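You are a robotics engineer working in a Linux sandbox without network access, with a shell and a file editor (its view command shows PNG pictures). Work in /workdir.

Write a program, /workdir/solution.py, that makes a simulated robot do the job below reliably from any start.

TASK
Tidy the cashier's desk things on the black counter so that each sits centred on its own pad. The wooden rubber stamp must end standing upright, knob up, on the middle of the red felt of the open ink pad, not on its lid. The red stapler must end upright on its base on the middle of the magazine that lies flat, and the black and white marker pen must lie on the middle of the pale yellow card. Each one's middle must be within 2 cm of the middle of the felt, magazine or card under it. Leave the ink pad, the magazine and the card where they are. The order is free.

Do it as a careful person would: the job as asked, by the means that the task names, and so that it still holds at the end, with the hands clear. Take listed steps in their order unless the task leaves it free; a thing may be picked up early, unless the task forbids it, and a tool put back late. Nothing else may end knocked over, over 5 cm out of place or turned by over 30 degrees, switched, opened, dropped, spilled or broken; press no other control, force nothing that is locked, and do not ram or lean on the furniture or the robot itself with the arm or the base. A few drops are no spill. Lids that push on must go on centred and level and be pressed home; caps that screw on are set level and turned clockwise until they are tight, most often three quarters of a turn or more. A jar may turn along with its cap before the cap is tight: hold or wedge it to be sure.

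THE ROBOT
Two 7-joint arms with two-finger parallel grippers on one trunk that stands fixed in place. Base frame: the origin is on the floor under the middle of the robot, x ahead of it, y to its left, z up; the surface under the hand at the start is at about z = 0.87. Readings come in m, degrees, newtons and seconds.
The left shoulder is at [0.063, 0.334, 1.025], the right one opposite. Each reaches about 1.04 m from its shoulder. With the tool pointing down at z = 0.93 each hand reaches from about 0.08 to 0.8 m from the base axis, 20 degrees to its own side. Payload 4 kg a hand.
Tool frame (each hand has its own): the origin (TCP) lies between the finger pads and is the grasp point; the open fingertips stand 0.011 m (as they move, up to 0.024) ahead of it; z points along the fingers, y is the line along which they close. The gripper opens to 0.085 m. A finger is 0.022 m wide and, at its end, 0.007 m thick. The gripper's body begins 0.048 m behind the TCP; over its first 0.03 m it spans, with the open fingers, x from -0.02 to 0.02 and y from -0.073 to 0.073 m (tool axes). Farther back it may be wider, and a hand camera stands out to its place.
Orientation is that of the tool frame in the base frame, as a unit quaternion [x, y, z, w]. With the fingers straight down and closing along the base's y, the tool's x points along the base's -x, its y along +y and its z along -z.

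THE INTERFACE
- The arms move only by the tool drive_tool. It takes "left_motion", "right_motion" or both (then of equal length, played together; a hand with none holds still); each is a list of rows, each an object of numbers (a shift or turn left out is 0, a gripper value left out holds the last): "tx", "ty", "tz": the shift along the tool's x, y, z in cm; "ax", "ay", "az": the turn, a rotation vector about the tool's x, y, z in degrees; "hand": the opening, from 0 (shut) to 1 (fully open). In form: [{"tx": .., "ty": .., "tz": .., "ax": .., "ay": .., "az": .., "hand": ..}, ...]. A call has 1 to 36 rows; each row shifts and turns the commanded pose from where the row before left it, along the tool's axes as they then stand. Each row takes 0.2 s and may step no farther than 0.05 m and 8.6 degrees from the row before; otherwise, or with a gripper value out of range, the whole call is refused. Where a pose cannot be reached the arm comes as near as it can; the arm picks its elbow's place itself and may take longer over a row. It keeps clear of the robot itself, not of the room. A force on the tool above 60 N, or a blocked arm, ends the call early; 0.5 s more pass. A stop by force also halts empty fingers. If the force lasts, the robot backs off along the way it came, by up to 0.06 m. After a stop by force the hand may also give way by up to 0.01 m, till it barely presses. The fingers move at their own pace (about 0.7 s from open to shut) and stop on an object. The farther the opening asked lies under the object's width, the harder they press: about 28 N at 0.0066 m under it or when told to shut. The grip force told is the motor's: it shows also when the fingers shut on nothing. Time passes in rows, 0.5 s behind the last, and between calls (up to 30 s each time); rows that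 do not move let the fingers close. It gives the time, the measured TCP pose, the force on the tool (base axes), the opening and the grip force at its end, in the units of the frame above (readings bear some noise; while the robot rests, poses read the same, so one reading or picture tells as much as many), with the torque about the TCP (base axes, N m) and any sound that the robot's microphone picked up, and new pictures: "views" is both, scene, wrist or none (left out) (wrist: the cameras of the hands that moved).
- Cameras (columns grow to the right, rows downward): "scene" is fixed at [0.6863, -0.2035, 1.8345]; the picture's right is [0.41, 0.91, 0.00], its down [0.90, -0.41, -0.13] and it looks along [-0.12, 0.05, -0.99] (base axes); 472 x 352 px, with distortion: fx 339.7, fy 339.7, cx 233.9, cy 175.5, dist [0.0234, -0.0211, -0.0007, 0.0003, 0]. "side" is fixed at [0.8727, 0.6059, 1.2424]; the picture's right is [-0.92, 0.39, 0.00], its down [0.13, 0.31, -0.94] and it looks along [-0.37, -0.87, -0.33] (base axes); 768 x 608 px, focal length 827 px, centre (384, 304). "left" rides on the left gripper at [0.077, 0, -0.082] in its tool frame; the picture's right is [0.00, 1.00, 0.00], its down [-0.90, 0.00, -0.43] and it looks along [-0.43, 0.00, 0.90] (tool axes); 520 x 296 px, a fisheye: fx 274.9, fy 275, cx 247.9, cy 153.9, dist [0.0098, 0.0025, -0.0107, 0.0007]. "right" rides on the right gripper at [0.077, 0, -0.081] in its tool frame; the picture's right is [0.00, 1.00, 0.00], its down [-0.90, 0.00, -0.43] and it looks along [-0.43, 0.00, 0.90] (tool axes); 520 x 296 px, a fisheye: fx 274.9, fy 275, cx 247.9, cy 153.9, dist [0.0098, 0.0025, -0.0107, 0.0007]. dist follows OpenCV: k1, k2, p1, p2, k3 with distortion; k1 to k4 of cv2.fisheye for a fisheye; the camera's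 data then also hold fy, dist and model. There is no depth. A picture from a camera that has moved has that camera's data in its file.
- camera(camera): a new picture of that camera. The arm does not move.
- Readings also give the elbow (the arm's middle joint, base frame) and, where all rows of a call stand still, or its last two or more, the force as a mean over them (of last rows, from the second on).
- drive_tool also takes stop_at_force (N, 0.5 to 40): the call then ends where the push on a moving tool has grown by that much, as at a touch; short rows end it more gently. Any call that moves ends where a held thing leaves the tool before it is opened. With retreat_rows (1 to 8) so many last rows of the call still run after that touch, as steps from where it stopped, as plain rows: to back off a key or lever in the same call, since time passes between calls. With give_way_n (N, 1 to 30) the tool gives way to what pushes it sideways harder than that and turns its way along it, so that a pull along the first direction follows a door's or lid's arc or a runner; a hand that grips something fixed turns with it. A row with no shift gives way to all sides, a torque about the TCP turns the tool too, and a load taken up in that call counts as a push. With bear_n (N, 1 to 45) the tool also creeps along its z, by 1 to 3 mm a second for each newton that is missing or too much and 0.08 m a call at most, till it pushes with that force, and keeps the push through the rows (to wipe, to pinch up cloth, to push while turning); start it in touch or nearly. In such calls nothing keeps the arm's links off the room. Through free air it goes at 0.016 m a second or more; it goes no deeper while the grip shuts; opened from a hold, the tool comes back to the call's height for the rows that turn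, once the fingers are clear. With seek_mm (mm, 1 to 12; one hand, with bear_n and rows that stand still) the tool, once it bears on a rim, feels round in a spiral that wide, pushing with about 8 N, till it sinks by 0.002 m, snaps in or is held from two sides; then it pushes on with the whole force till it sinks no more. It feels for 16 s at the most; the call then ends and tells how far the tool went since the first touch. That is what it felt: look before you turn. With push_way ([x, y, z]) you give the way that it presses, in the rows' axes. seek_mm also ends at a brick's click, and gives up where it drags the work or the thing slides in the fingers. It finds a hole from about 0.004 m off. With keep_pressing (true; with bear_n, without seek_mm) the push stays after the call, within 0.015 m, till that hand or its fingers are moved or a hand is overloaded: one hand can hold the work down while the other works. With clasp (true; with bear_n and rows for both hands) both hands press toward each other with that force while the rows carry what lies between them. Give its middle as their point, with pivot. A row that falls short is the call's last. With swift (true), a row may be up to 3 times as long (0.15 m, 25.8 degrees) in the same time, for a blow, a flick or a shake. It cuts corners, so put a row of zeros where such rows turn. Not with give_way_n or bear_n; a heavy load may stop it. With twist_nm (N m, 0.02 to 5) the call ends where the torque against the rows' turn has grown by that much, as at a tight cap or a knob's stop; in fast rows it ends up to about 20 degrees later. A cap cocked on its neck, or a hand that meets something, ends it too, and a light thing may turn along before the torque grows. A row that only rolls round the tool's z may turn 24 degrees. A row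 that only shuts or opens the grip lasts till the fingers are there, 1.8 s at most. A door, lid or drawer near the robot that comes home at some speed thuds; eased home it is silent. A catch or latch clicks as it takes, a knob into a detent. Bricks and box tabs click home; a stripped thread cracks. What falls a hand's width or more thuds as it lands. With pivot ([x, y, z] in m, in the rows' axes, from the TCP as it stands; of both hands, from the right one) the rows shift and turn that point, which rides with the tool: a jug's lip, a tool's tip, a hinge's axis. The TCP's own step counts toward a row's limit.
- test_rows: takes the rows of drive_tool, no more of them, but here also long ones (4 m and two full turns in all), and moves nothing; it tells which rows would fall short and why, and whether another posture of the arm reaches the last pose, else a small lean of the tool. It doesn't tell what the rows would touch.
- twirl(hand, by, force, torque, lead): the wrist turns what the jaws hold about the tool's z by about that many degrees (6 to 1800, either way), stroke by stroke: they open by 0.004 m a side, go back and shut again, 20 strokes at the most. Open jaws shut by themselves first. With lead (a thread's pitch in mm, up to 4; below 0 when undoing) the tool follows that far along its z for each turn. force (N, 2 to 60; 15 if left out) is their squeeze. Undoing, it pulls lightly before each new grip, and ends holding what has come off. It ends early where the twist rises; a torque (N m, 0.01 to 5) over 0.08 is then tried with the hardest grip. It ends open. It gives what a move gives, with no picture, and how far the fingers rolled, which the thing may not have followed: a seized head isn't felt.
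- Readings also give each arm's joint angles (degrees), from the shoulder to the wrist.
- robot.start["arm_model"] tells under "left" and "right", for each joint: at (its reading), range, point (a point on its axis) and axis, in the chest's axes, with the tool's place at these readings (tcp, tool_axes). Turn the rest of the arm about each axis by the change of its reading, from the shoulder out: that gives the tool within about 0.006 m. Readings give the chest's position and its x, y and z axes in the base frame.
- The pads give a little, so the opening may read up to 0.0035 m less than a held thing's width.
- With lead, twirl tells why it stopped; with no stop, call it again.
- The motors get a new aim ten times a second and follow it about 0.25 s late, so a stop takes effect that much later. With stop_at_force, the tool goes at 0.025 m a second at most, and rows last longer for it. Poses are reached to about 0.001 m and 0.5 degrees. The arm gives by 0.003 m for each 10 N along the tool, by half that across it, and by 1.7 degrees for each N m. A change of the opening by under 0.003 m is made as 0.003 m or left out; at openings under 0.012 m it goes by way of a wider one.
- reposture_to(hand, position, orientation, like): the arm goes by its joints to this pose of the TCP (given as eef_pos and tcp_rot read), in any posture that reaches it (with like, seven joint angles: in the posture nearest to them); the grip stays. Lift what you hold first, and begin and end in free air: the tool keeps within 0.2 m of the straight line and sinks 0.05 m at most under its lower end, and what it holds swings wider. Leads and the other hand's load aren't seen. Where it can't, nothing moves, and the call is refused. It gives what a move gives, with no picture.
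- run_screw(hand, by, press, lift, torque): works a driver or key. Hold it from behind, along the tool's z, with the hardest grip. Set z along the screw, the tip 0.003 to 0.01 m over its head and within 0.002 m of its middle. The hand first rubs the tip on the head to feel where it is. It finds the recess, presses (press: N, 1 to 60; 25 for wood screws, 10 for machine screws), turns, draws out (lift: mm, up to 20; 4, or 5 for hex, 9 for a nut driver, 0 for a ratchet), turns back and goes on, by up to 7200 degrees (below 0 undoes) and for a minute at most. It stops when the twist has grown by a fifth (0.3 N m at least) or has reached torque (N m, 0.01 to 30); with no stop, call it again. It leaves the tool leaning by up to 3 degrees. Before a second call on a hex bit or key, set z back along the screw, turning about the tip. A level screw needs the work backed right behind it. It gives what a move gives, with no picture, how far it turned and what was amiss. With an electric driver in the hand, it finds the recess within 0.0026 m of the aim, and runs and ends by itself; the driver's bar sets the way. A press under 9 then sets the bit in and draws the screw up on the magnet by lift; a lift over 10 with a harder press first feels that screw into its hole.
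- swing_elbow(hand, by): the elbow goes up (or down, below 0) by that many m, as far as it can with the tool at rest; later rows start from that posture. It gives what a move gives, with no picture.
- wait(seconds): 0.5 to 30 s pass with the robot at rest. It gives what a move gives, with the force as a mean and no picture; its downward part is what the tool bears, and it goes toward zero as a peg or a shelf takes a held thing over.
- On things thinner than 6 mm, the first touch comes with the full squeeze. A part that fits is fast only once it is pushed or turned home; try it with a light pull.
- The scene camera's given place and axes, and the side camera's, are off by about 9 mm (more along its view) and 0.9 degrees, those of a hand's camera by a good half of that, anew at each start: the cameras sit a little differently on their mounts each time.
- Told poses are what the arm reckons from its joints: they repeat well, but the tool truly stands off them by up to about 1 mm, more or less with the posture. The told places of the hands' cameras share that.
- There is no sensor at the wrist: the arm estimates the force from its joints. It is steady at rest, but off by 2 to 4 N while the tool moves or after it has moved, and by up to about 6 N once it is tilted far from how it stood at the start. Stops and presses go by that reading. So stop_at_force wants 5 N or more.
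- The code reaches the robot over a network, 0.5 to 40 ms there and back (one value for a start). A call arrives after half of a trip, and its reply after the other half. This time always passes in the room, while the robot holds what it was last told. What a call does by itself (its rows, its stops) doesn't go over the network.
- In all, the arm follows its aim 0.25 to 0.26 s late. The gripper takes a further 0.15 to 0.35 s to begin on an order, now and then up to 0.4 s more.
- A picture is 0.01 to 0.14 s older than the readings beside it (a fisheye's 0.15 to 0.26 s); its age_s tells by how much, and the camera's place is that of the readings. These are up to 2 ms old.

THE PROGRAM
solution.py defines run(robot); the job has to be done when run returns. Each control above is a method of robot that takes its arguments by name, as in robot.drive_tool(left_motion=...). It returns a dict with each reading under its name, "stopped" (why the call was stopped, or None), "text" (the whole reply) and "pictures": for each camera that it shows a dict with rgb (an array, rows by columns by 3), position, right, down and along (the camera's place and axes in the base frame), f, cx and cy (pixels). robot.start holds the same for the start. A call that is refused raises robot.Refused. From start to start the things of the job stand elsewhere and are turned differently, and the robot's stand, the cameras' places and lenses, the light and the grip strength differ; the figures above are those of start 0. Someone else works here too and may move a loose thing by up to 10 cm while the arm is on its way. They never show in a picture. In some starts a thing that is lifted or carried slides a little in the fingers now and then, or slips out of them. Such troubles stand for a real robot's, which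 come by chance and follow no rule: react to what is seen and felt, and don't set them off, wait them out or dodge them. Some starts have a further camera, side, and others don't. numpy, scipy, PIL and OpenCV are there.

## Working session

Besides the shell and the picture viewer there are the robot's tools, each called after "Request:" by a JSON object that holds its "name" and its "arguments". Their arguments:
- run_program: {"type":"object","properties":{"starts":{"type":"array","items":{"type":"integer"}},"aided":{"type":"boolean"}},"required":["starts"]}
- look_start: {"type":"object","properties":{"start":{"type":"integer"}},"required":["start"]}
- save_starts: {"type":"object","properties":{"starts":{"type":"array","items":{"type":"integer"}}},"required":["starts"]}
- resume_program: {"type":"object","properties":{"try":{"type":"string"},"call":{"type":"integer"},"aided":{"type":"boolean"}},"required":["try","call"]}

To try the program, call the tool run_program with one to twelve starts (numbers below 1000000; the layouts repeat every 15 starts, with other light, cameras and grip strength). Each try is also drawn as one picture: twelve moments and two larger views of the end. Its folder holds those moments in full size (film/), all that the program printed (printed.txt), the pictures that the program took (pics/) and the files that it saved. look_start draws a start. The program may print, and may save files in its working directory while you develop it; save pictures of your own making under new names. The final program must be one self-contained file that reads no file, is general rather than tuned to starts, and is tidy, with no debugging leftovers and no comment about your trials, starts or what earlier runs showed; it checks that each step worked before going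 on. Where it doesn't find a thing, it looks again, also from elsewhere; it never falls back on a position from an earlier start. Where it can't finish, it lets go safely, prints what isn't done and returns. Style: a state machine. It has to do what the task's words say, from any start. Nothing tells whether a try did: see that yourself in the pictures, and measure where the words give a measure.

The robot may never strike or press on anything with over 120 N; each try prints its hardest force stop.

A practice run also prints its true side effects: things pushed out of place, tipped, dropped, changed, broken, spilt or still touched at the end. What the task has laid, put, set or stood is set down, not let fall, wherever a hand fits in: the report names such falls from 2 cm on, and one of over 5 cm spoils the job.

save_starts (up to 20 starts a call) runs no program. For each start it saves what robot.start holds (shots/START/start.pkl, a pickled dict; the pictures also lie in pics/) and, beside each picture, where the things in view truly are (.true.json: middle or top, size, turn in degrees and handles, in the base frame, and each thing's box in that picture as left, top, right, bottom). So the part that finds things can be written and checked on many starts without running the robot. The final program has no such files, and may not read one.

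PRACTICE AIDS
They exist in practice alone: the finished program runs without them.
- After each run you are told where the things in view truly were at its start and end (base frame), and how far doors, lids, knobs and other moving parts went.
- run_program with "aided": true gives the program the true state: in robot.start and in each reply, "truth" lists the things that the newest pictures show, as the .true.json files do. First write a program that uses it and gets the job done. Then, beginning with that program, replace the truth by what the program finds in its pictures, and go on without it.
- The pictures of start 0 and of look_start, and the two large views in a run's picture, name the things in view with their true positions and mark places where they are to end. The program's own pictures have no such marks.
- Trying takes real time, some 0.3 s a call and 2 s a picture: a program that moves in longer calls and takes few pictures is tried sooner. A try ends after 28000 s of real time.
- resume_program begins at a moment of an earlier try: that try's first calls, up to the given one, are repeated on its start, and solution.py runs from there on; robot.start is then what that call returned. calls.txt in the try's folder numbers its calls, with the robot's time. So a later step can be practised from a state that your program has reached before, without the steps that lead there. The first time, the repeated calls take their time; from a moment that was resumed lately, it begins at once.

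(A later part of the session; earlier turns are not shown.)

```bash
cd /workdir; sed -n '9,125p' runs/007_start0/trace.txt | sed 's/ J [-0-9 ]*//' | cut -c1-200
```

```text
   l 12 -> 0.5816 0.0405 1.1978 0 -25 0 gap 0.0852 F -0.3 0.1 0.8
   look0 stamp e4,7,5 q91 s90 | stapl e7,7,0 q96 s100 | marke e9,-39,179 q88 s84 | card e6,7,0 q97 s100 | magaz e7,3,0 q97 s100 | ink p e5,9,-0 q97 s100
   l 16 -> 0.5797 0.0206 1.0803 80 -10 -5 gap 0.0852 F -1.7 0.6 3.3
   l 29 -> 0.5804 0.0005 1.0798 -100 -10 5 gap 0.0852 F -0.4 0.1 1.2
   l 25 -> 0.3183 0.3590 1.2087 0 -0 -0 gap 0.0852 F 0.4 -0.2 1.4
   r 9 -> 0.5800 -0.2498 1.2009 -0 -25 0 gap 0.0852 F 0.7 -0.6 0.8
   look3 stamp e3,-2,-1 q96 s88 | stapl e-2,-1,0 q97 s100 | marke LOST | card e-0,-3,-0 q100 s100 | magaz e-1,2,0 q97 s100 | ink p e1,-3,0 q99 s100
   r 19 -> 0.5795 -0.1010 1.0797 100 -10 -5 gap 0.0852 F -0.2 -0.3 1.1
   r 29 -> 0.5802 -0.1198 1.0798 -80 -10 5 gap 0.0852 F 0.1 -0.5 -0.1
   look5 stamp e1,2,2 q94 s91 | stapl e-1,1,0 q96 s100 | marke e-0,1,-1 q80 s100 | card e1,1,0 q99 s100 | magaz e1,2,0 q96 s100 | ink p e1,2,0 q98 s100
== CHOOSE t=65.0
   plan stamp right pick 0.808 -0.354 0.929 -13.074 -20.000 -0.000 gap 0.056 set 0.717 -0.368 0.943 -14.789 -20.000 -0.000 cost 0.73 stop False cpu 0.3
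== APPROACH t=65.0
   r 15 -> 0.7808 -0.3475 1.0052 -13 -20 -0 gap 0.0852 F 0.7 0.0 1.0| [0.807, -0.356, 0.909] y90.0 t0 foot 0.87 
   look6 stamp e-1,1,0 q94 s67 | stapl e-0,3,178 q96 s93 | marke e0,2,-3 q81 s100 | card e-1,2,0 q98 s100 | magaz e-1,3,1 q90 s100 | ink p e1,1,0 q99 s98
   plan stamp right pick 0.806 -0.355 0.929 -14.691 -20.000 -0.000 gap 0.056 set 0.717 -0.369 0.943 -14.694 -20.000 -0.000 cost 0.27 stop False cpu 0.6
== GRIP t=75.3
   r 4 -> 0.7807 -0.3474 1.0049 -13 -20 -0 gap 0.0564 F 0.7 0.0 1.0| [0.807, -0.356, 0.909] y90.0 t0 foot 0.87 
   r 3 -> 0.7884 -0.3496 0.9806 -15 -20 0 gap 0.0564 F 0.6 -0.5 0.4| [0.807, -0.356, 0.909] y90.0 t0 foot 0.87 
   r 9 -> 0.8064 -0.3555 0.9285 -15 -20 0 gap 0.0564 F -0.2 -0.9 1.3| [0.807, -0.356, 0.909] y90.0 t0 foot 0.87 
   look7 stamp e-0,1,6 q93 s77 | stapl e0,6,177 q97 s96 | marke e-0,4,-2 q86 s100 | card e-1,1,1 q98 s100 | magaz e-2,-0,1 q97 s100 | ink p e1,1,0 q72 s4
   r 4 -> 0.8062 -0.3554 0.9288 -15 -20 0 gap 0.0308 F 0.5 -1.1 0.6| [0.807, -0.356, 0.909] y90.0 t0 foot 0.87 
== LIFT t=84.7
   r 5 -> 0.8062 -0.3555 0.9592 -15 -20 0 gap 0.0308 F -0.1 -0.6 -1.1| [0.807, -0.356, 0.939] y90.0 t0 foot 0.9 
   look8 stapl e-1,3,-1 q97 s94 | marke e-0,4,-2 q83 s100 | card e1,1,0 q99 s100 | magaz e-2,1,-1 q95 s100 | ink p e1,1,0 q100 s3
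== CARRY t=87.3
   r 8 -> 0.7170 -0.3697 0.9741 -15 -20 0 gap 0.0308 F 0.4 -1.0 0.3| [0.718, -0.371, 0.954] y90.0 t0 foot 0.915 
   look9 stapl e-1,2,-0 q96 s100 | marke e-0,4,-1 q86 s100 | card e-1,2,-0 q98 s100 | magaz e-2,1,-0 q95 s100 | ink p e1,1,0 q97 s37
== SET_DOWN t=90.8
   r 3 -> 0.7171 -0.3696 0.9629 -15 -20 0 gap 0.0308 F 0.1 -1.4 0.3| [0.718, -0.37, 0.943] y90.0 t0 foot 0.904 
   r 12 -> 0.7163 -0.3692 0.9432 -15 -20 -0 gap 0.0308 F 0.3 -0.7 2.7| [0.717, -0.37, 0.923] y89.0 t0 foot 0.884 
== RELEASE t=95.2
   r 4 -> 0.7161 -0.3692 0.9422 -15 -20 -0 gap 0.0445 F 0.6 -0.6 1.0| [0.717, -0.37, 0.923] y89.0 t0 foot 0.884 
   r 7 -> 0.6900 -0.3612 1.0175 -15 -20 -0 gap 0.0445 F 0.4 -0.7 0.3| [0.717, -0.37, 0.923] y89.0 t0 foot 0.884 
   look10 stamp e-0,1,2 q85 s66 | stapl e-0,3,-0 q97 s100 | marke e-0,4,-2 q85 s100 | card e-0,2,-0 q99 s100 | magaz e-1,3,-1 q92 s100 | ink p e1,1,-0 q98 s46
== CHOOSE t=100.1
   plan stapler left pick 0.527 -0.247 0.905 -90.246 -24.000 -0.000 gap 0.062 set 0.728 0.088 0.912 -76.060 -24.000 -0.000 cost 1.62 stop False cpu 0.1
== APPROACH t=100.1
   r 12 -> 0.3196 -0.3607 1.2109 0 -0 -0 gap 0.0445 F 0.4 -0.7 -0.7| [0.527, -0.255, 0.886] y90.0 t0 foot 0.87 
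   l 29 -> 0.5279 -0.2133 0.9770 -90 -24 0 gap 0.0852 F 0.3 -0.6 1.1| [0.527, -0.255, 0.886] y90.0 t0 foot 0.87 
   look11 stamp e3,-1,8 q84 s74 | stapl e0,2,-0 q98 s100 | marke e-0,4,-2 q-131 s5 | card e-0,0,0 q99 s100 | magaz e0,0,-0 q97 s100 | ink p e-0,2,1 q96 s47
   plan stapler left pick 0.527 -0.248 0.905 -90.046 -24.000 -0.000 gap 0.062 set 0.729 0.085 0.912 -75.376 -24.000 -0.000 cost 1.14 stop False cpu 0.4
== GRIP t=110.9
   l 4 -> 0.5279 -0.2129 0.9772 -90 -24 0 gap 0.0624 F 0.0 -0.7 0.7| [0.527, -0.255, 0.886] y90.0 t0 foot 0.87 
   l 3 -> 0.5269 -0.2269 0.9545 -90 -24 0 gap 0.0624 F 0.3 -1.6 0.5| [0.527, -0.255, 0.886] y90.0 t0 foot 0.87 
   l 8 -> 0.5271 -0.2473 0.9051 -90 -24 -0 gap 0.0624 F -1.7 -0.7 0.1| [0.527, -0.255, 0.886] y90.0 t0 foot 0.87 
   look12 stamp e4,0,2 q74 s73 | stapl e0,-0,-0 q100 s90 | marke LOST | card e-0,1,-0 q99 s100 | magaz e0,0,-0 q97 s100 | ink p e1,3,2 q95 s47
   l 4 -> 0.5274 -0.2474 0.9059 -90 -24 -0 gap 0.0352 F -2.1 -0.2 0.9| [0.527, -0.255, 0.886] y90.0 t0 foot 0.87 
== LIFT t=121.7
   l 5 -> 0.5274 -0.2482 0.9362 -90 -24 -0 gap 0.0352 F -1.4 -0.3 -1.6| [0.527, -0.256, 0.916] y90.0 t0 foot 0.9 
   look13 stamp e4,-0,2 q83 s72 | marke LOST | card e-1,0,0 q99 s100 | magaz e-1,-1,0 q97 s100 | ink p e0,1,1 q98 s48
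== CARRY t=124.3
   l 18 -> 0.7289 0.0862 0.9413 -75 -24 -0 gap 0.0352 F 1.2 -1.0 -2.6| [0.731, 0.077, 0.914] y105.0 t1 foot 0.896 
   look14 stamp e-1,-1,2 q73 s72 | marke e2,1,-11 q67 s100 | card e1,1,0 q99 s100 | magaz e0,-4,0 q88 s64 | ink p e0,3,-0 q95 s48
== SET_DOWN t=130.2
   l 3 -> 0.7286 0.0817 0.9321 -75 -24 -0 gap 0.0352 F 0.3 -0.4 -1.9| [0.731, 0.073, 0.905] y105.0 t1 foot 0.887 
   l 12 -> 0.7294 0.0805 0.9246 -75 -24 -0 gap 0.0352 F 0.7 -0.3 -0.6| [0.731, 0.071, 0.893] y105.0 t0 foot 0.877 stopped in row 9 (left hand): the force on the tool changed by as much as was asked; t
== RELEASE t=134.8
   l 4 -> 0.7284 0.0809 0.9244 -75 -24 0 gap 0.0504 F 1.3 -0.6 0.4| [0.731, 0.072, 0.893] y105.0 t0 foot 0.877 
   l 7 -> 0.7202 0.1121 0.9979 -75 -24 0 gap 0.0504 F -0.1 -1.3 0.0| [0.731, 0.072, 0.893] y105.0 t0 foot 0.877 
   look15 stamp e-0,3,10 q73 s72 | stapl e-0,1,0 q96 s100 | marke e3,1,-10 q70 s100 | card e1,2,0 q98 s100 | magaz e-1,-1,0 q85 s71 | ink p e0,3,-0 q95 s47
== CHOOSE t=139.6
   plan marker right pick 0.513 -0.023 0.896 80.480 0.000 -0.000 gap 0.044 set 0.673 -0.200 0.897 29.240 0.000 -0.000 cost 0.63 stop False cpu 0.2
== APPROACH t=139.6
   l 26 -> 0.3184 0.3595 1.2086 0 -0 -0 gap 0.0504 F 0.3 1.3 1.2| [0.51, -0.024, 0.879] y90.0 t0 foot 0.87 
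   r 16 -> 0.5131 -0.0235 0.9758 81 0 -0 gap 0.0439 F 0.7 -0.5 -0.2| [0.51, -0.024, 0.879] y90.0 t0 foot 0.87 
   look16 stamp e-1,5,7 q74 s71 | stapl LOST | marke e-2,0,-0 q86 s100 | card e-0,-0,1 q97 s100 | magaz e5,2,-0 q86 s100 | ink p e0,3,-0 q95 s49
   plan marker right pick 0.508 -0.024 0.896 89.550 0.000 -0.000 gap 0.044 set 0.672 -0.202 0.897 29.765 0.000 -0.000 cost 0.34 stop False cpu 1.9
== APPROACH t=151.9
   r 3 -> 0.5079 -0.0237 0.9762 90 -0 -0 gap 0.0445 F 0.6 0.0 0.6| [0.51, -0.024, 0.879] y90.0 t0 foot 0.87 
   look17 stamp e0,2,7 q73 s71 | stapl e5,0,-174 q66 s100 | marke e-1,1,0 q86 s100 | card e-1,1,1 q97 s100 | magaz e6,2,-0 q95 s82 | ink p e-0,3,0 q96 s48
   plan marker right pick 0.509 -0.023 0.896 90.009 0.000 -0.000 gap 0.044 set 0.671 -0.201 0.897 29.654 0.000 -0.000 cost 0.17 stop False cpu 1.8
== GRIP t=156.0
   r 4 -> 0.5079 -0.0236 0.9761 90 -0 -0 gap 0.0445 F 0.5 0.0 0.5| [0.51, -0.024, 0.879] y90.0 t0 foot 0.87 
   r 3 -> 0.5087 -0.0233 0.9509 90 0 0 gap 0.0439 F 0.1 0.0 0.2| [0.51, -0.024, 0.879] y90.0 t0 foot 0.87 
   r 9 -> 0.5084 -0.0229 0.8960 90 0 -0 gap 0.0439 F -0.3 -0.8 -0.9| [0.51, -0.024, 0.879] y90.0 t0 foot 0.87 
   look18 stamp e1,4,3 q73 s71 | stapl e-1,1,-0 q93 s100 | marke e-1,-0,-0 q85 s93 | card e1,1,0 q98 s100 | magaz e16,-1,-1 q76 s82 | ink p e-0,3,0 q95 s46
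   r 4 -> 0.5087 -0.0231 0.8964 90 0 -0 gap 0.0164 F 0.1 -0.4 -0.6| [0.51, -0.024, 0.879] y90.0 t0 foot 0.87 
== LIFT t=167.5
   r 5 -> 0.5087 -0.0232 0.9266 90 0 -0 gap 0.0164 F 0.1 0.6 -0.2| [0.51, -0.024, 0.909] y90.0 t0 foot 0.9 
   look19 stamp e-1,2,3 q72 s72 | stapl e-2,2,0 q94 s100 | card e-0,1,-0 q96 s100 | magaz e10,0,-1 q88 s83 | ink p e-0,3,0 q95 s48
== CARRY t=170.1
   r 12 -> 0.6719 -0.2001 0.9265 30 -0 0 gap 0.0164 F 0.0 0.6 -0.2| [0.672, -0.202, 0.909] y30.0 t0 foot 0.9 
   look20 stamp e-1,-5,-1 q83 s78 | stapl e-2,2,0 q94 s100 | card e-0,1,0 q99 s43 | magaz e3,18,-10 q63 s82 | ink p e1,1,-0 q94 s61
== SET_DOWN t=176.6
   r 3 -> 0.6722 -0.2015 0.9163 29 -0 0 gap 0.0164 F 0.2 0.3 0.6| [0.672, -0.203, 0.899] y29.0 t0 foot 0.889 
   r 12 -> 0.6718 -0.2013 0.8968 29 0 -0 gap 0.0164 F 0.3 -0.4 1.1| [0.672, -0.203, 0.879] y29.0 t0 foot 0.87 
== RELEASE t=181.2
   r 4 -> 0.6719 -0.2013 0.8961 29 0 -0 gap 0.0324 F 0.1 -1.0 0.1| [0.672, -0.203, 0.879] y29.0 t0 foot 0.87 
   r 7 -> 0.6719 -0.2009 0.9762 29 0 -0 gap 0.0324 F 0.0 0.2 -0.1| [0.672, -0.203, 0.879] y29.0 t0 foot 0.87 
   look21 stamp e-1,-1,-2 q84 s89 | stapl e-2,1,-0 q94 s100 | marke LOST | card e-1,1,0 q82 s96 | magaz e1,6,-2 q83 s82 | ink p e0,2,0 q96 s56
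== CHOOSE t=185.9
== SEARCH t=185.9
   r 12 -> 0.5786 -0.2498 1.2003 -0 -25 0 gap 0.0324 F 0.3 -0.9 0.6| [0.672, -0.203, 0.879] y29.0 t0 foot 0.87 
   r 4 -> 0.5787 -0.2498 1.2002 -0 -25 0 gap 0.0852 F 0.3 -0.9 0.7| [0.672, -0.203, 0.879] y29.0 t0 foot 0.87 
   look22 stamp e1,1,7 q81 s78 | stapl e-1,2,-0 q91 s100 | marke LOST | card e1,1,0 q90 s100 | magaz e-0,4,-0 q95 s82 | ink p e1,2,-0 q97 s47
   r 19 -> 0.5799 -0.0996 1.0788 100 -10 -5 gap 0.0852 F 0.1 0.5 0.7| [0.672, -0.203, 0.879] y29.0 t0 foot 0.87 
   look23 stamp e1,-2,3 q72 s71 | stapl e2,2,2 q87 s100 | marke e-159,-550,36 q67 s100 | card e0,1,-0 q88 s100 | magaz e1,3,-0 q97 s83 | ink p e0,2,1 q91 s48
== CHOOSE t=199.1
== SEARCH t=199.1
   r 19 -> 0.5805 -0.2504 1.1998 0 -25 -0 gap 0.0852 F 0.7 0.5 -0.1
   look24 stamp e2,1,4 q81 s77 | stapl e-1,3,-0 q91 s100 | marke LOST | card e1,1,0 q90 s100 | magaz e0,3,-0 q95 s83 | ink p e0,2,0 q97 s48
   r 19 -> 0.5796 -0.0991 1.0800 100 -10 -5 gap 0.0852 F 0.0 -0.1 0.5
   look25 stamp e1,-2,3 q72 s71 | stapl e2,1,2 q87 s100 | marke e-159,-550,36 q68 s100 | card e1,1,0 q88 s100 | magaz e0,3,-0 q97 s83 | ink p e0,2,-0 q94 s48
== CHOOSE t=216.7
== SEARCH t=216.7
   r 19 -> 0.5802 -0.2500 1.2012 -0 -26 -0 gap 0.0852 F 0.1 -0.5 -0.1
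   look26 stamp e2,2,6 q80 s78 | stapl e-1,4,-0 q90 s100 | marke LOST | card e1,1,-0 q90 s100 | magaz e0,4,0 q95 s82 | ink p e1,2,-0 q96 s47
   r 19 -> 0.5799 -0.0996 1.0802 100 -10 -5 gap 0.0852 F 0.2 -0.3 0.3
   look27 stamp e-0,-0,7 q72 s72 | stapl e2,1,2 q87 s100 | marke e-159,-548,36 q66 s100 | card e0,1,-0 q88 s100 | magaz e1,3,-0 q97 s83 | ink p e-0,3,-0 q92 s48
== CHOOSE t=234.4
== SEARCH t=234.4
   r 19 -> 0.5794 -0.2500 1.2007 -0 -25 0 gap 0.0852 F -0.3 -1.4 0.5
   look28 stamp e1,2,7 q81 s77 | stapl e-1,3,-1 q91 s100 | marke LOST | card e0,1,0 q90 s100 | magaz e1,3,-0 q95 s82 | ink p e0,2,0 q97 s48
   r 19 -> 0.5801 -0.1002 1.0800 100 -10 -5 gap 0.0852 F 0.4 -0.6 0.1
   look29 stamp e1,4,6 q72 s72 | stapl e2,2,2 q87 s100 | marke e-160,-551,36 q69 s100 | card e-0,1,0 q88 s100 | magaz e1,3,-0 q97 s83 | ink p e-0,3,1 q91 s47
== CHOOSE t=252.2
```

```bash
cd /workdir; python3 rp.py 007_start0 9h 12h 14h 16h 18h 20h 21h 23h 19h
```

```text
(no output)
```

View /workdir/tmp/a.png

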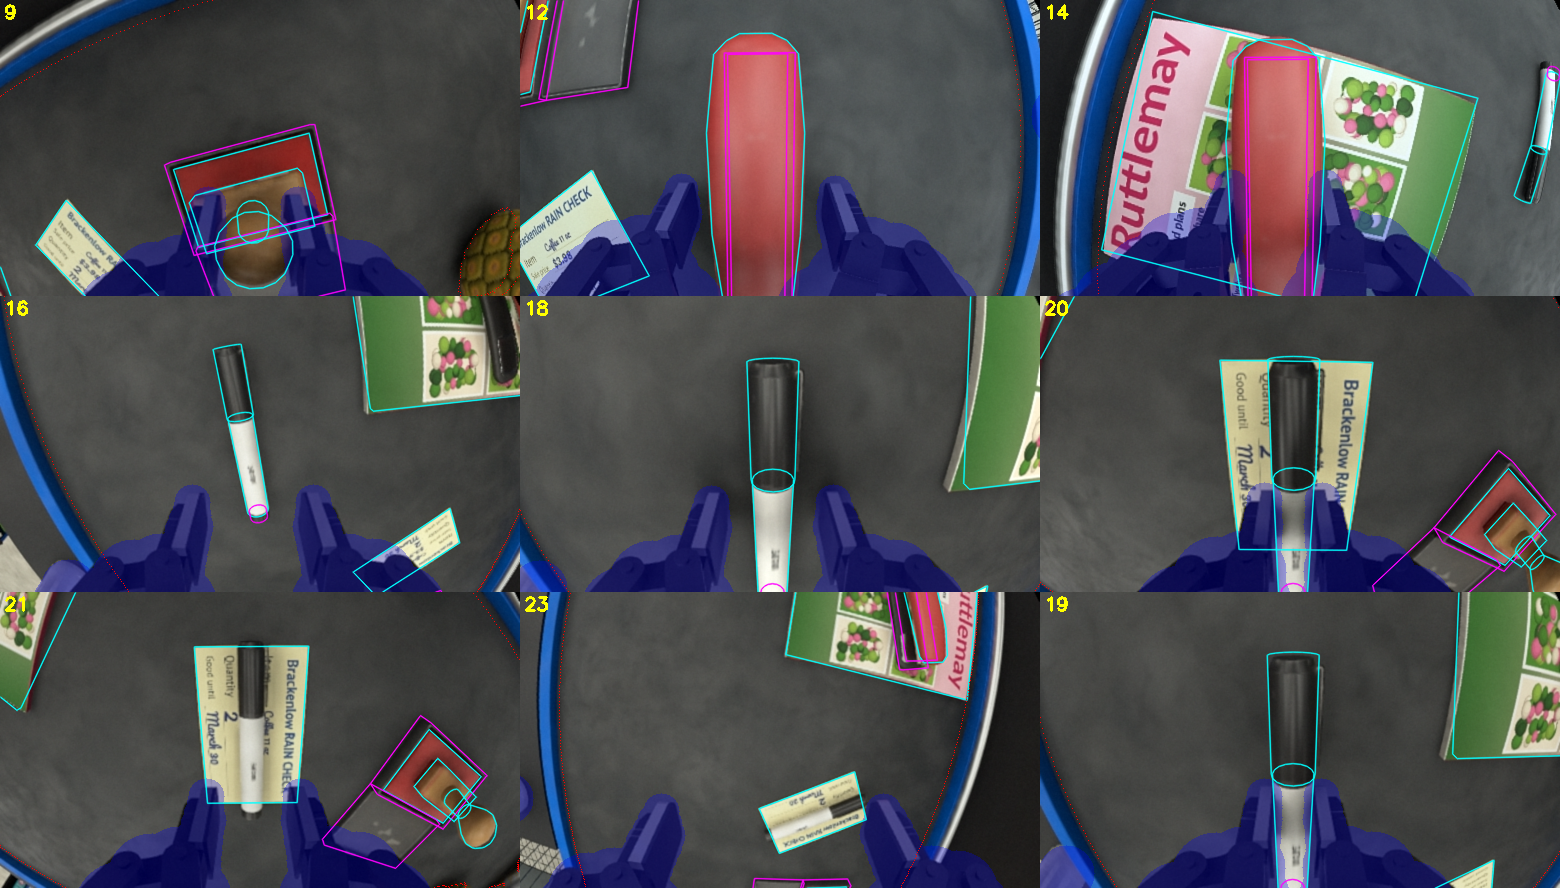

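```bash
cd /workdir && ls && cat src/1_models.py
```

```text
build.sh
cal0.py
cal1.py
col.py
core.py
dev.py
ed.py
exlib.py
geo.py
kin.py
mont.py
pics
rp.py
runs
shots
solution.py
src
start0
t1.py
tmp
tr.py
"""Put the stamp on the ink pad's felt, the stapler on the magazine and the marker on the card.

The cameras are calibrated against each other on the print that lies on the counter. Things are
found by fitting the outlines of simple solid models to colour maps. A state machine moves one
thing at a time, looks again before each grip and each setting down, and measures the result.

Lengths are in metres and angles in degrees. A frame is a 4 x 4 matrix; a pose of the tool is
[x, y, z, heading, pitch, roll], where the heading is the side on which the hand's camera sits.
"""
import itertools
from dataclasses import dataclass
from enum import Enum, auto

import cv2
import numpy as np
from scipy import ndimage, optimize, stats
from scipy.spatial.transform import Rotation

COUNTER_Z = 0.87
FULL_GAP = 0.085
SIDE = {"right": -1, "left": 1}
OTHER = {"right": "left", "left": "right"}


class Setback(Exception):
    """A step did not work out."""


# ---------------------------------------------------------------------------------- geometry

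def frame(x=0.0, y=0.0, z=0.0, yaw=0.0, pitch=0.0, roll=0.0):
    """Frames from a shift and turns about z, y and x; the arguments may be arrays."""
    values = np.stack(np.broadcast_arrays(x, y, z, yaw, pitch, roll), axis=-1)
    rows = values.reshape(-1, 6)
    frames = np.tile(np.eye(4), (len(rows), 1, 1))
    frames[:, :3, 3] = rows[:, :3]
    frames[:, :3, :3] = Rotation.from_euler("ZYX", rows[:, 3:], degrees=True).as_matrix()
    return frames.reshape(values.shape[:-1] + (4, 4))


UPRIGHT = frame()
FINGERS_DOWN = frame(roll=180)


def tool_frame(poses):
    return frame(*np.moveaxis(np.asarray(poses, float), -1, 0)) @ FINGERS_DOWN


def carried(frames, points):
    """Points given in a frame (or in each of many), in the frame's parent."""
    return points @ np.swapaxes(frames[..., :3, :3], -1, -2) + frames[..., None, :3, 3]


def inverse(frames):
    return np.linalg.inv(frames)


def length(vectors):
    return np.linalg.norm(vectors, axis=-1)


def angle(cosine):
    return np.degrees(np.arccos(np.clip(cosine, -1, 1)))


def yaw_of(frames):
    return np.degrees(np.arctan2(frames[..., 1, 0], frames[..., 0, 0]))


def tilt_of(frames):
    return angle(frames[..., 2, 2])


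def alike(a, b, shift, turn):
    """Whether two frames agree within a distance and an angle."""
    step = inverse(a) @ b
    return length(step[:3, 3]) <= shift and angle((np.trace(step[:3, :3]) - 1) / 2) <= turn


def combinations(*axes):
    return np.array(list(itertools.product(*axes)), float)


# ---------------------------------------------------------------------------------- the things

def block(half_x, half_y, bottom, top, x=0.0, y=0.0):
    return combinations((x - half_x, x + half_x), (y - half_y, y + half_y), (bottom, top))


def lathed(*profile):
    """Points of a body that is round about z, from (height, radius) pairs."""
    turns = np.linspace(0, 2 * np.pi, 16, endpoint=False)
    return np.array([(r * np.cos(t), r * np.sin(t), z) for z, r in profile for t in turns])


def rod(start, end, radius, height):
    return lathed((start, radius), (end, radius))[:, ::-1] + (0, 0, height)


def lofted(*sections):
    """Points of a body along x with a rounded back, from (x, half width, bottom, top)."""
    return np.array([(x, side * y, z) for x, half, bottom, top in sections for side in (-1, 1)
                     for y, z in ((half, bottom), (half, top - 0.007), (half - 0.006, top))])


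@dataclass(eq=False)
class Thing:
    """A model of a thing, with its origin under its middle and x along its length."""
    name: str
    parts: list                 # (colour or None, points of a convex part); the first is the main
    solids: list                # (corners of a box, radius by which it is padded)
    top: float = 0.0            # a pad's surface
    width: float = 0.0          # where a loose thing is gripped
    rests: tuple = (UPRIGHT,)   # the ways in which it can stand or lie
    confusable: tuple = (0,)    # turns under which it looks much the same

    @property
    def colours(self):
        return list(dict.fromkeys(colour for colour, _ in self.parts if colour))

    @property
    def radius(self):
        return max(length(points[:, :2]).max() for _, points in self.parts)

    def rest_of(self, place):
        return max(self.rests, key=lambda rest: rest[2, :3] @ place[2, :3])

    def distance(self, points):
        """From points in the thing's own frame to its solids."""
        gaps = []
        for corners, padding in self.solids:
            outside = np.maximum(corners.min(0) - points, points - corners.max(0))
            gaps.append(length(np.maximum(outside, 0)) - padding)
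        return np.min(gaps, axis=0)

    def spheres(self):
        """Rows of [x, y, z, radius] that fill its solids."""
        return np.vstack([
            combinations(*(np.linspace(low, high, int(np.ceil((high - low) / 0.02)) + 1)
                           for low, high in zip(corners.min(0), corners.max(0))), [padding])
            for corners, padding in self.solids])


MAGAZINE = Thing("magazine", [("printed", block(0.13, 0.0975, 0.001, 0.007))],
                 [(block(0.13, 0.0975, 0, 0.007), 0)], top=0.007)
CARD = Thing("card", [("pale", block(0.0635, 0.038, 0, 0.0004))],
             [(block(0.0635, 0.038, 0, 0.0004), 0)], top=0.0004)
INK_PAD = Thing("ink pad",
                [("red", block(0.05, 0.031, 0.013, 0.014)),
                 (None, block(0.055, 0.036, 0, 0.016)),
                 (None, block(0.055, 0.036, 0, 0.008, y=0.072))],
                [(block(0.055, 0.036, 0, 0.016), 0), (block(0.055, 0.036, 0, 0.01, y=0.072), 0)],
                top=0.014)
STAMP = Thing("stamp",
              [("wood", block(0.031, 0.0155, 0.004, 0.02)),
               ("wood", lathed((0.02, 0.0085), (0.04, 0.007))),
               ("wood", lathed((0.04, 0.007), (0.056, 0.014), (0.063, 0.0152), (0.07, 0.013),
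                               (0.075, 0.008), (0.078, 0.002)))],
              [(block(0.031, 0.016, 0, 0.02), 0), (block(0, 0, 0.02, 0.05), 0.009),
               (block(0, 0, 0.06, 0.063), 0.015)],
              width=0.03, confusable=(0, 90, 180, 270),
              rests=(UPRIGHT, frame(y=0.03, z=0.016, roll=90), frame(x=-0.03, z=0.036, pitch=110)))
STAPLER = Thing("stapler",
                [("red", lofted((-0.067, 0.012, 0.042, 0.053), (-0.06, 0.016, 0.04, 0.057),
                                (-0.03, 0.018, 0.036, 0.057), (0.01, 0.0175, 0.031, 0.053),
                                (0.064, 0.0155, 0.024, 0.041), (0.07, 0.012, 0.024, 0.036))),
                 (None, block(0.075, 0.019, 0, 0.008)),
                 (None, block(0.065, 0.013, 0.008, 0.035))],
                [(block(0.075, 0.019, 0, 0.04), 0), (block(0.05, 0.018, 0.04, 0.056, x=-0.017), 0)],
                width=0.036, confusable=(0, 180),
                rests=(UPRIGHT, frame(y=0.04, z=0.019, roll=90), frame(y=-0.04, z=0.019, roll=-90)))
MARKER = Thing("marker",
               [("pale", rod(-0.06, 0.02, 0.0085, 0.009)),
                ("black", rod(0.02, 0.0675, 0.009, 0.009)),
                (None, rod(-0.0675, -0.06, 0.007, 0.009))],
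               [(block(0.06, 0, 0.009, 0.009), 0.009)], width=0.018, confusable=(0, 180))

PADS = (MAGAZINE, INK_PAD, CARD)
PAD_OF = {STAMP: INK_PAD, STAPLER: MAGAZINE, MARKER: CARD}


# ---------------------------------------------------------------------------------- the robot

def fingertip(gap):
    """How far the fingertips stand ahead of the TCP."""
    return np.interp(gap, (0.017, 0.034, 0.051, 0.068, 0.085), (0.024, 0.023, 0.0205, 0.0168, 0.011))


def hand_spheres(gap):
    """Rows of [x, y, z, radius] in the tool's frame that fill the hand and its wrist."""
    tip, half = fingertip(gap), gap / 2
    finger = [combinations((-0.007, 0, 0.007), [half + 0.0045],
                           tip - np.linspace(0.0045, 0.036, 6), [0.0045])]
    for x in (-0.008, 0.008):
        knuckle = (x, half + 0.016, tip - 0.051, 0.012)
        finger.append(np.linspace(knuckle, (x, 0.048 + 0.15 * gap, -0.066, 0.012), 4))
        finger.append(np.linspace((x, half + 0.008, tip - 0.046, 0.011), (x, 0.012, -0.06, 0.012), 4))
    finger = np.vstack(finger)
    body = [(0, 0, -0.068, 0.02), (0, 0, -0.105, 0.042), (-0.04, 0, -0.105, 0.022),
            (0.055, 0, -0.11, 0.015), (0.082, 0, -0.093, 0.024)]
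    return np.vstack([finger, finger * (1, -1, 1, 1), body,
                      combinations([0.055], (-0.03, 0, 0.03), [-0.15], [0.025]),
                      combinations([0], [0], np.linspace(-0.14, -0.31, 6), [0.05])])


def moved_spheres(frames, spheres):
    return np.column_stack([carried(frames, spheres[:, :3]), spheres[:, 3]])


def steps_along(path, step, turn):
    """Poses along a path of poses, which ease out of and into each corner."""
    poses = [path[0]]
    for start, end in zip(path, path[1:]):
        count = max(length((end - start)[:3]) / step, np.abs(end - start)[3:].sum() / turn)
        if count > 0.01:
            pace = np.r_[0.4, np.ones(int(np.ceil(max(count - 0.8, 0)))), 0.4]
            poses.extend(start + np.outer(np.cumsum(pace) / pace.sum(), end - start))
    return np.array(poses)


class Arm:
    """What one arm can reach with its elbow up."""

    def __init__(self, hand, start):
        model = start["arm_model"][hand]
        points = np.array(model["point"] + [model["tcp"]])[[1, 3, 5, 7]]
        self.hand = hand
        self.shoulder = start["chest position"] + points[0] @ start["chest axes"]
        self.upper_arm, self.forearm, self.wrist_to_tcp = length(np.diff(points, axis=0))
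        self.parked = np.array([0.32, SIDE[hand] * 0.36, COUNTER_Z + 0.34, 0, 0, 0])

    def posture(self, frames):
        """The wrist's place from the shoulder, and the angles of the three wrist joints."""
        across, along = frames[..., :3, :2], frames[..., :3, 2]
        wrist = frames[..., :3, 3] - self.wrist_to_tcp * along - self.shoulder
        span = length(wrist)
        droop = angle((span ** 2 + self.forearm ** 2 - self.upper_arm ** 2) / (2 * span * self.forearm))
        forearm = frame(yaw=np.degrees(np.arctan2(wrist[..., 1], wrist[..., 0])),
                        pitch=angle(wrist[..., 2] / span) - 90 + droop)[..., :3, :3]
        ahead, left, up = np.moveaxis(np.einsum("...ij,...i->...j", forearm, along), -1, 0)
        x, y = np.moveaxis(np.einsum("...ij,...i->...j", across, forearm[..., 0]), -1, 0)
        return wrist, np.degrees(np.arctan2(left, -up)), angle(ahead), np.degrees(np.arctan2(y, x))

    def strain(self, frames, slack=0.0):
        """0 for easy frames, more near the arm's limits and infinite beyond them."""
        wrist, twist, bend, spin = self.posture(frames)
        span = length(wrist)
        links = [frames[..., :2, 3]] + [(self.shoulder + s * wrist)[..., :2] for s in (0.6, 0.8, 1)]
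        from_other_hand = length(np.array(links) - self.parked[:2] * (1, -1)).min(axis=0)
        margins = np.array([(0.718 - span) / 0.03, (span - 0.3) / 0.05,
                            (length(wrist[..., :2]) - 0.2) / 0.05, (from_other_hand - 0.2) / 0.05,
                            (100 - np.abs(twist)) / 20, (bend - 22) / 15, (111 - bend) / 8,
                            (158 - np.abs(spin)) / 25])
        cost = (np.maximum(1 - margins, 0) ** 2).sum(axis=0)
        return np.where(margins.min(axis=0) < -slack, np.inf, cost)

    def pose(self, frames, spin=None):
        """Tool frames as poses, with the heading that the last joint's range allows."""
        wrist, _, _, own_spin = self.posture(frames)
        middle = np.degrees(np.arctan2(wrist[..., 1], wrist[..., 0]))
        middle = middle + (own_spin if spin is None else spin)
        upright = frames @ FINGERS_DOWN
        angles = [(yaw_of(upright) - middle + 180) % 360 - 180 + middle,
                  angle(upright[..., 2, 0]) - 90,
                  np.degrees(np.arctan2(upright[..., 2, 1], upright[..., 2, 2]))]
        return np.concatenate([frames[..., :3, 3], np.stack(angles, axis=-1)], axis=-1)


class Driver:
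    """Moves the robot and keeps its latest readings."""

    ROW_TIME = 0.2
    ROW_TURN = 7.0
    ROWS_PER_CALL = 36
    SETTLING_ROWS = [{"tx": 0.0}] * 3

    def __init__(self, robot):
        self.robot = robot
        self.reading = robot.start
        self.arms = {hand: Arm(hand, robot.start) for hand in SIDE}

    def frame(self, hand):
        tool = frame(*self.reading[f"{hand}_eef_pos"])
        tool[:3, :3] = Rotation.from_quat(self.reading[f"{hand}_tcp_rot"]).as_matrix()
        return tool

    def pose(self, hand):
        spin = -SIDE[hand] * self.reading[f"{hand}_joint angles"][6]
        return self.arms[hand].pose(self.frame(hand), spin)

    def gap(self, hand):
        return self.reading[f"{hand}_finger_gap"]

    def spheres(self):
        """Both arms and hands as they stand."""
        spheres = []
        for hand, arm in self.arms.items():
            tool = self.frame(hand)
            joints = [arm.shoulder - (0, 0, 0.25), arm.shoulder, self.reading[f"{hand}_elbow"],
                      tool[:3, 3] - arm.wrist_to_tcp * tool[:3, 2]]
            spheres += [np.linspace([*a, 0.055], [*b, 0.055], 12) for a, b in zip(joints, joints[1:])]
            spheres.append(moved_spheres(tool, hand_spheres(self.gap(hand))))
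        return np.vstack(spheres)

    def play(self, hand, rows, **options):
        """Run rows, and tell why they were stopped, if they were."""
        for first in range(0, len(rows), self.ROWS_PER_CALL):
            motion = {f"{hand}_motion": rows[first:first + self.ROWS_PER_CALL]}
            self.reading = self.robot.drive_tool(**motion, **options)
            if self.reading["stopped"]:
                return self.reading["stopped"].strip()
        return None

    def follow(self, hand, path, speed, **options):
        """Go through poses, and tell why the tool was stopped, if it was."""
        frames = tool_frame(steps_along([self.pose(hand), *path], speed * self.ROW_TIME, self.ROW_TURN))
        rows = []
        for step in inverse(frames[:-1]) @ frames[1:]:
            values = np.r_[100 * step[:3, 3], Rotation.from_matrix(step[:3, :3]).as_rotvec(degrees=True)]
            rows.append(dict(zip(("tx", "ty", "tz", "ax", "ay", "az"), values.tolist())))
        return self.play(hand, rows, **options)

    def move(self, hand, path, speed=0.2, **options):
        """Go through poses, and make sure that the last one is reached."""
        stopped = self.follow(hand, path, speed, **options)
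        if stopped or not alike(self.frame(hand), tool_frame(path[-1]), 0.008, 4):
            raise Setback(stopped or f"the {hand} hand fell short of its aim")

    def set_gap(self, hand, gap):
        self.play(hand, [{"hand": min(gap / FULL_GAP, 1.0)}] + self.SETTLING_ROWS)

    def raise_elbow(self, hand):
        """Bring the arm into its plain posture, with the tool where it is."""
        if abs(self.reading[f"{hand}_joint angles"][2]) > 25:
            self.reading = self.robot.reposture_to(
                hand=hand, position=self.reading[f"{hand}_eef_pos"],
                orientation=self.reading[f"{hand}_tcp_rot"], like=[0, 10, 0, 70, 0, 100, 0])

    def look(self, hand):
        """Views of the scene camera and this hand's camera, once the arm has come to rest."""
        self.play(hand, self.SETTLING_ROWS, views="both")
        robot = self.spheres()
        return [View(name, self.reading["pictures"][name], robot) for name in ("scene", hand)]
```

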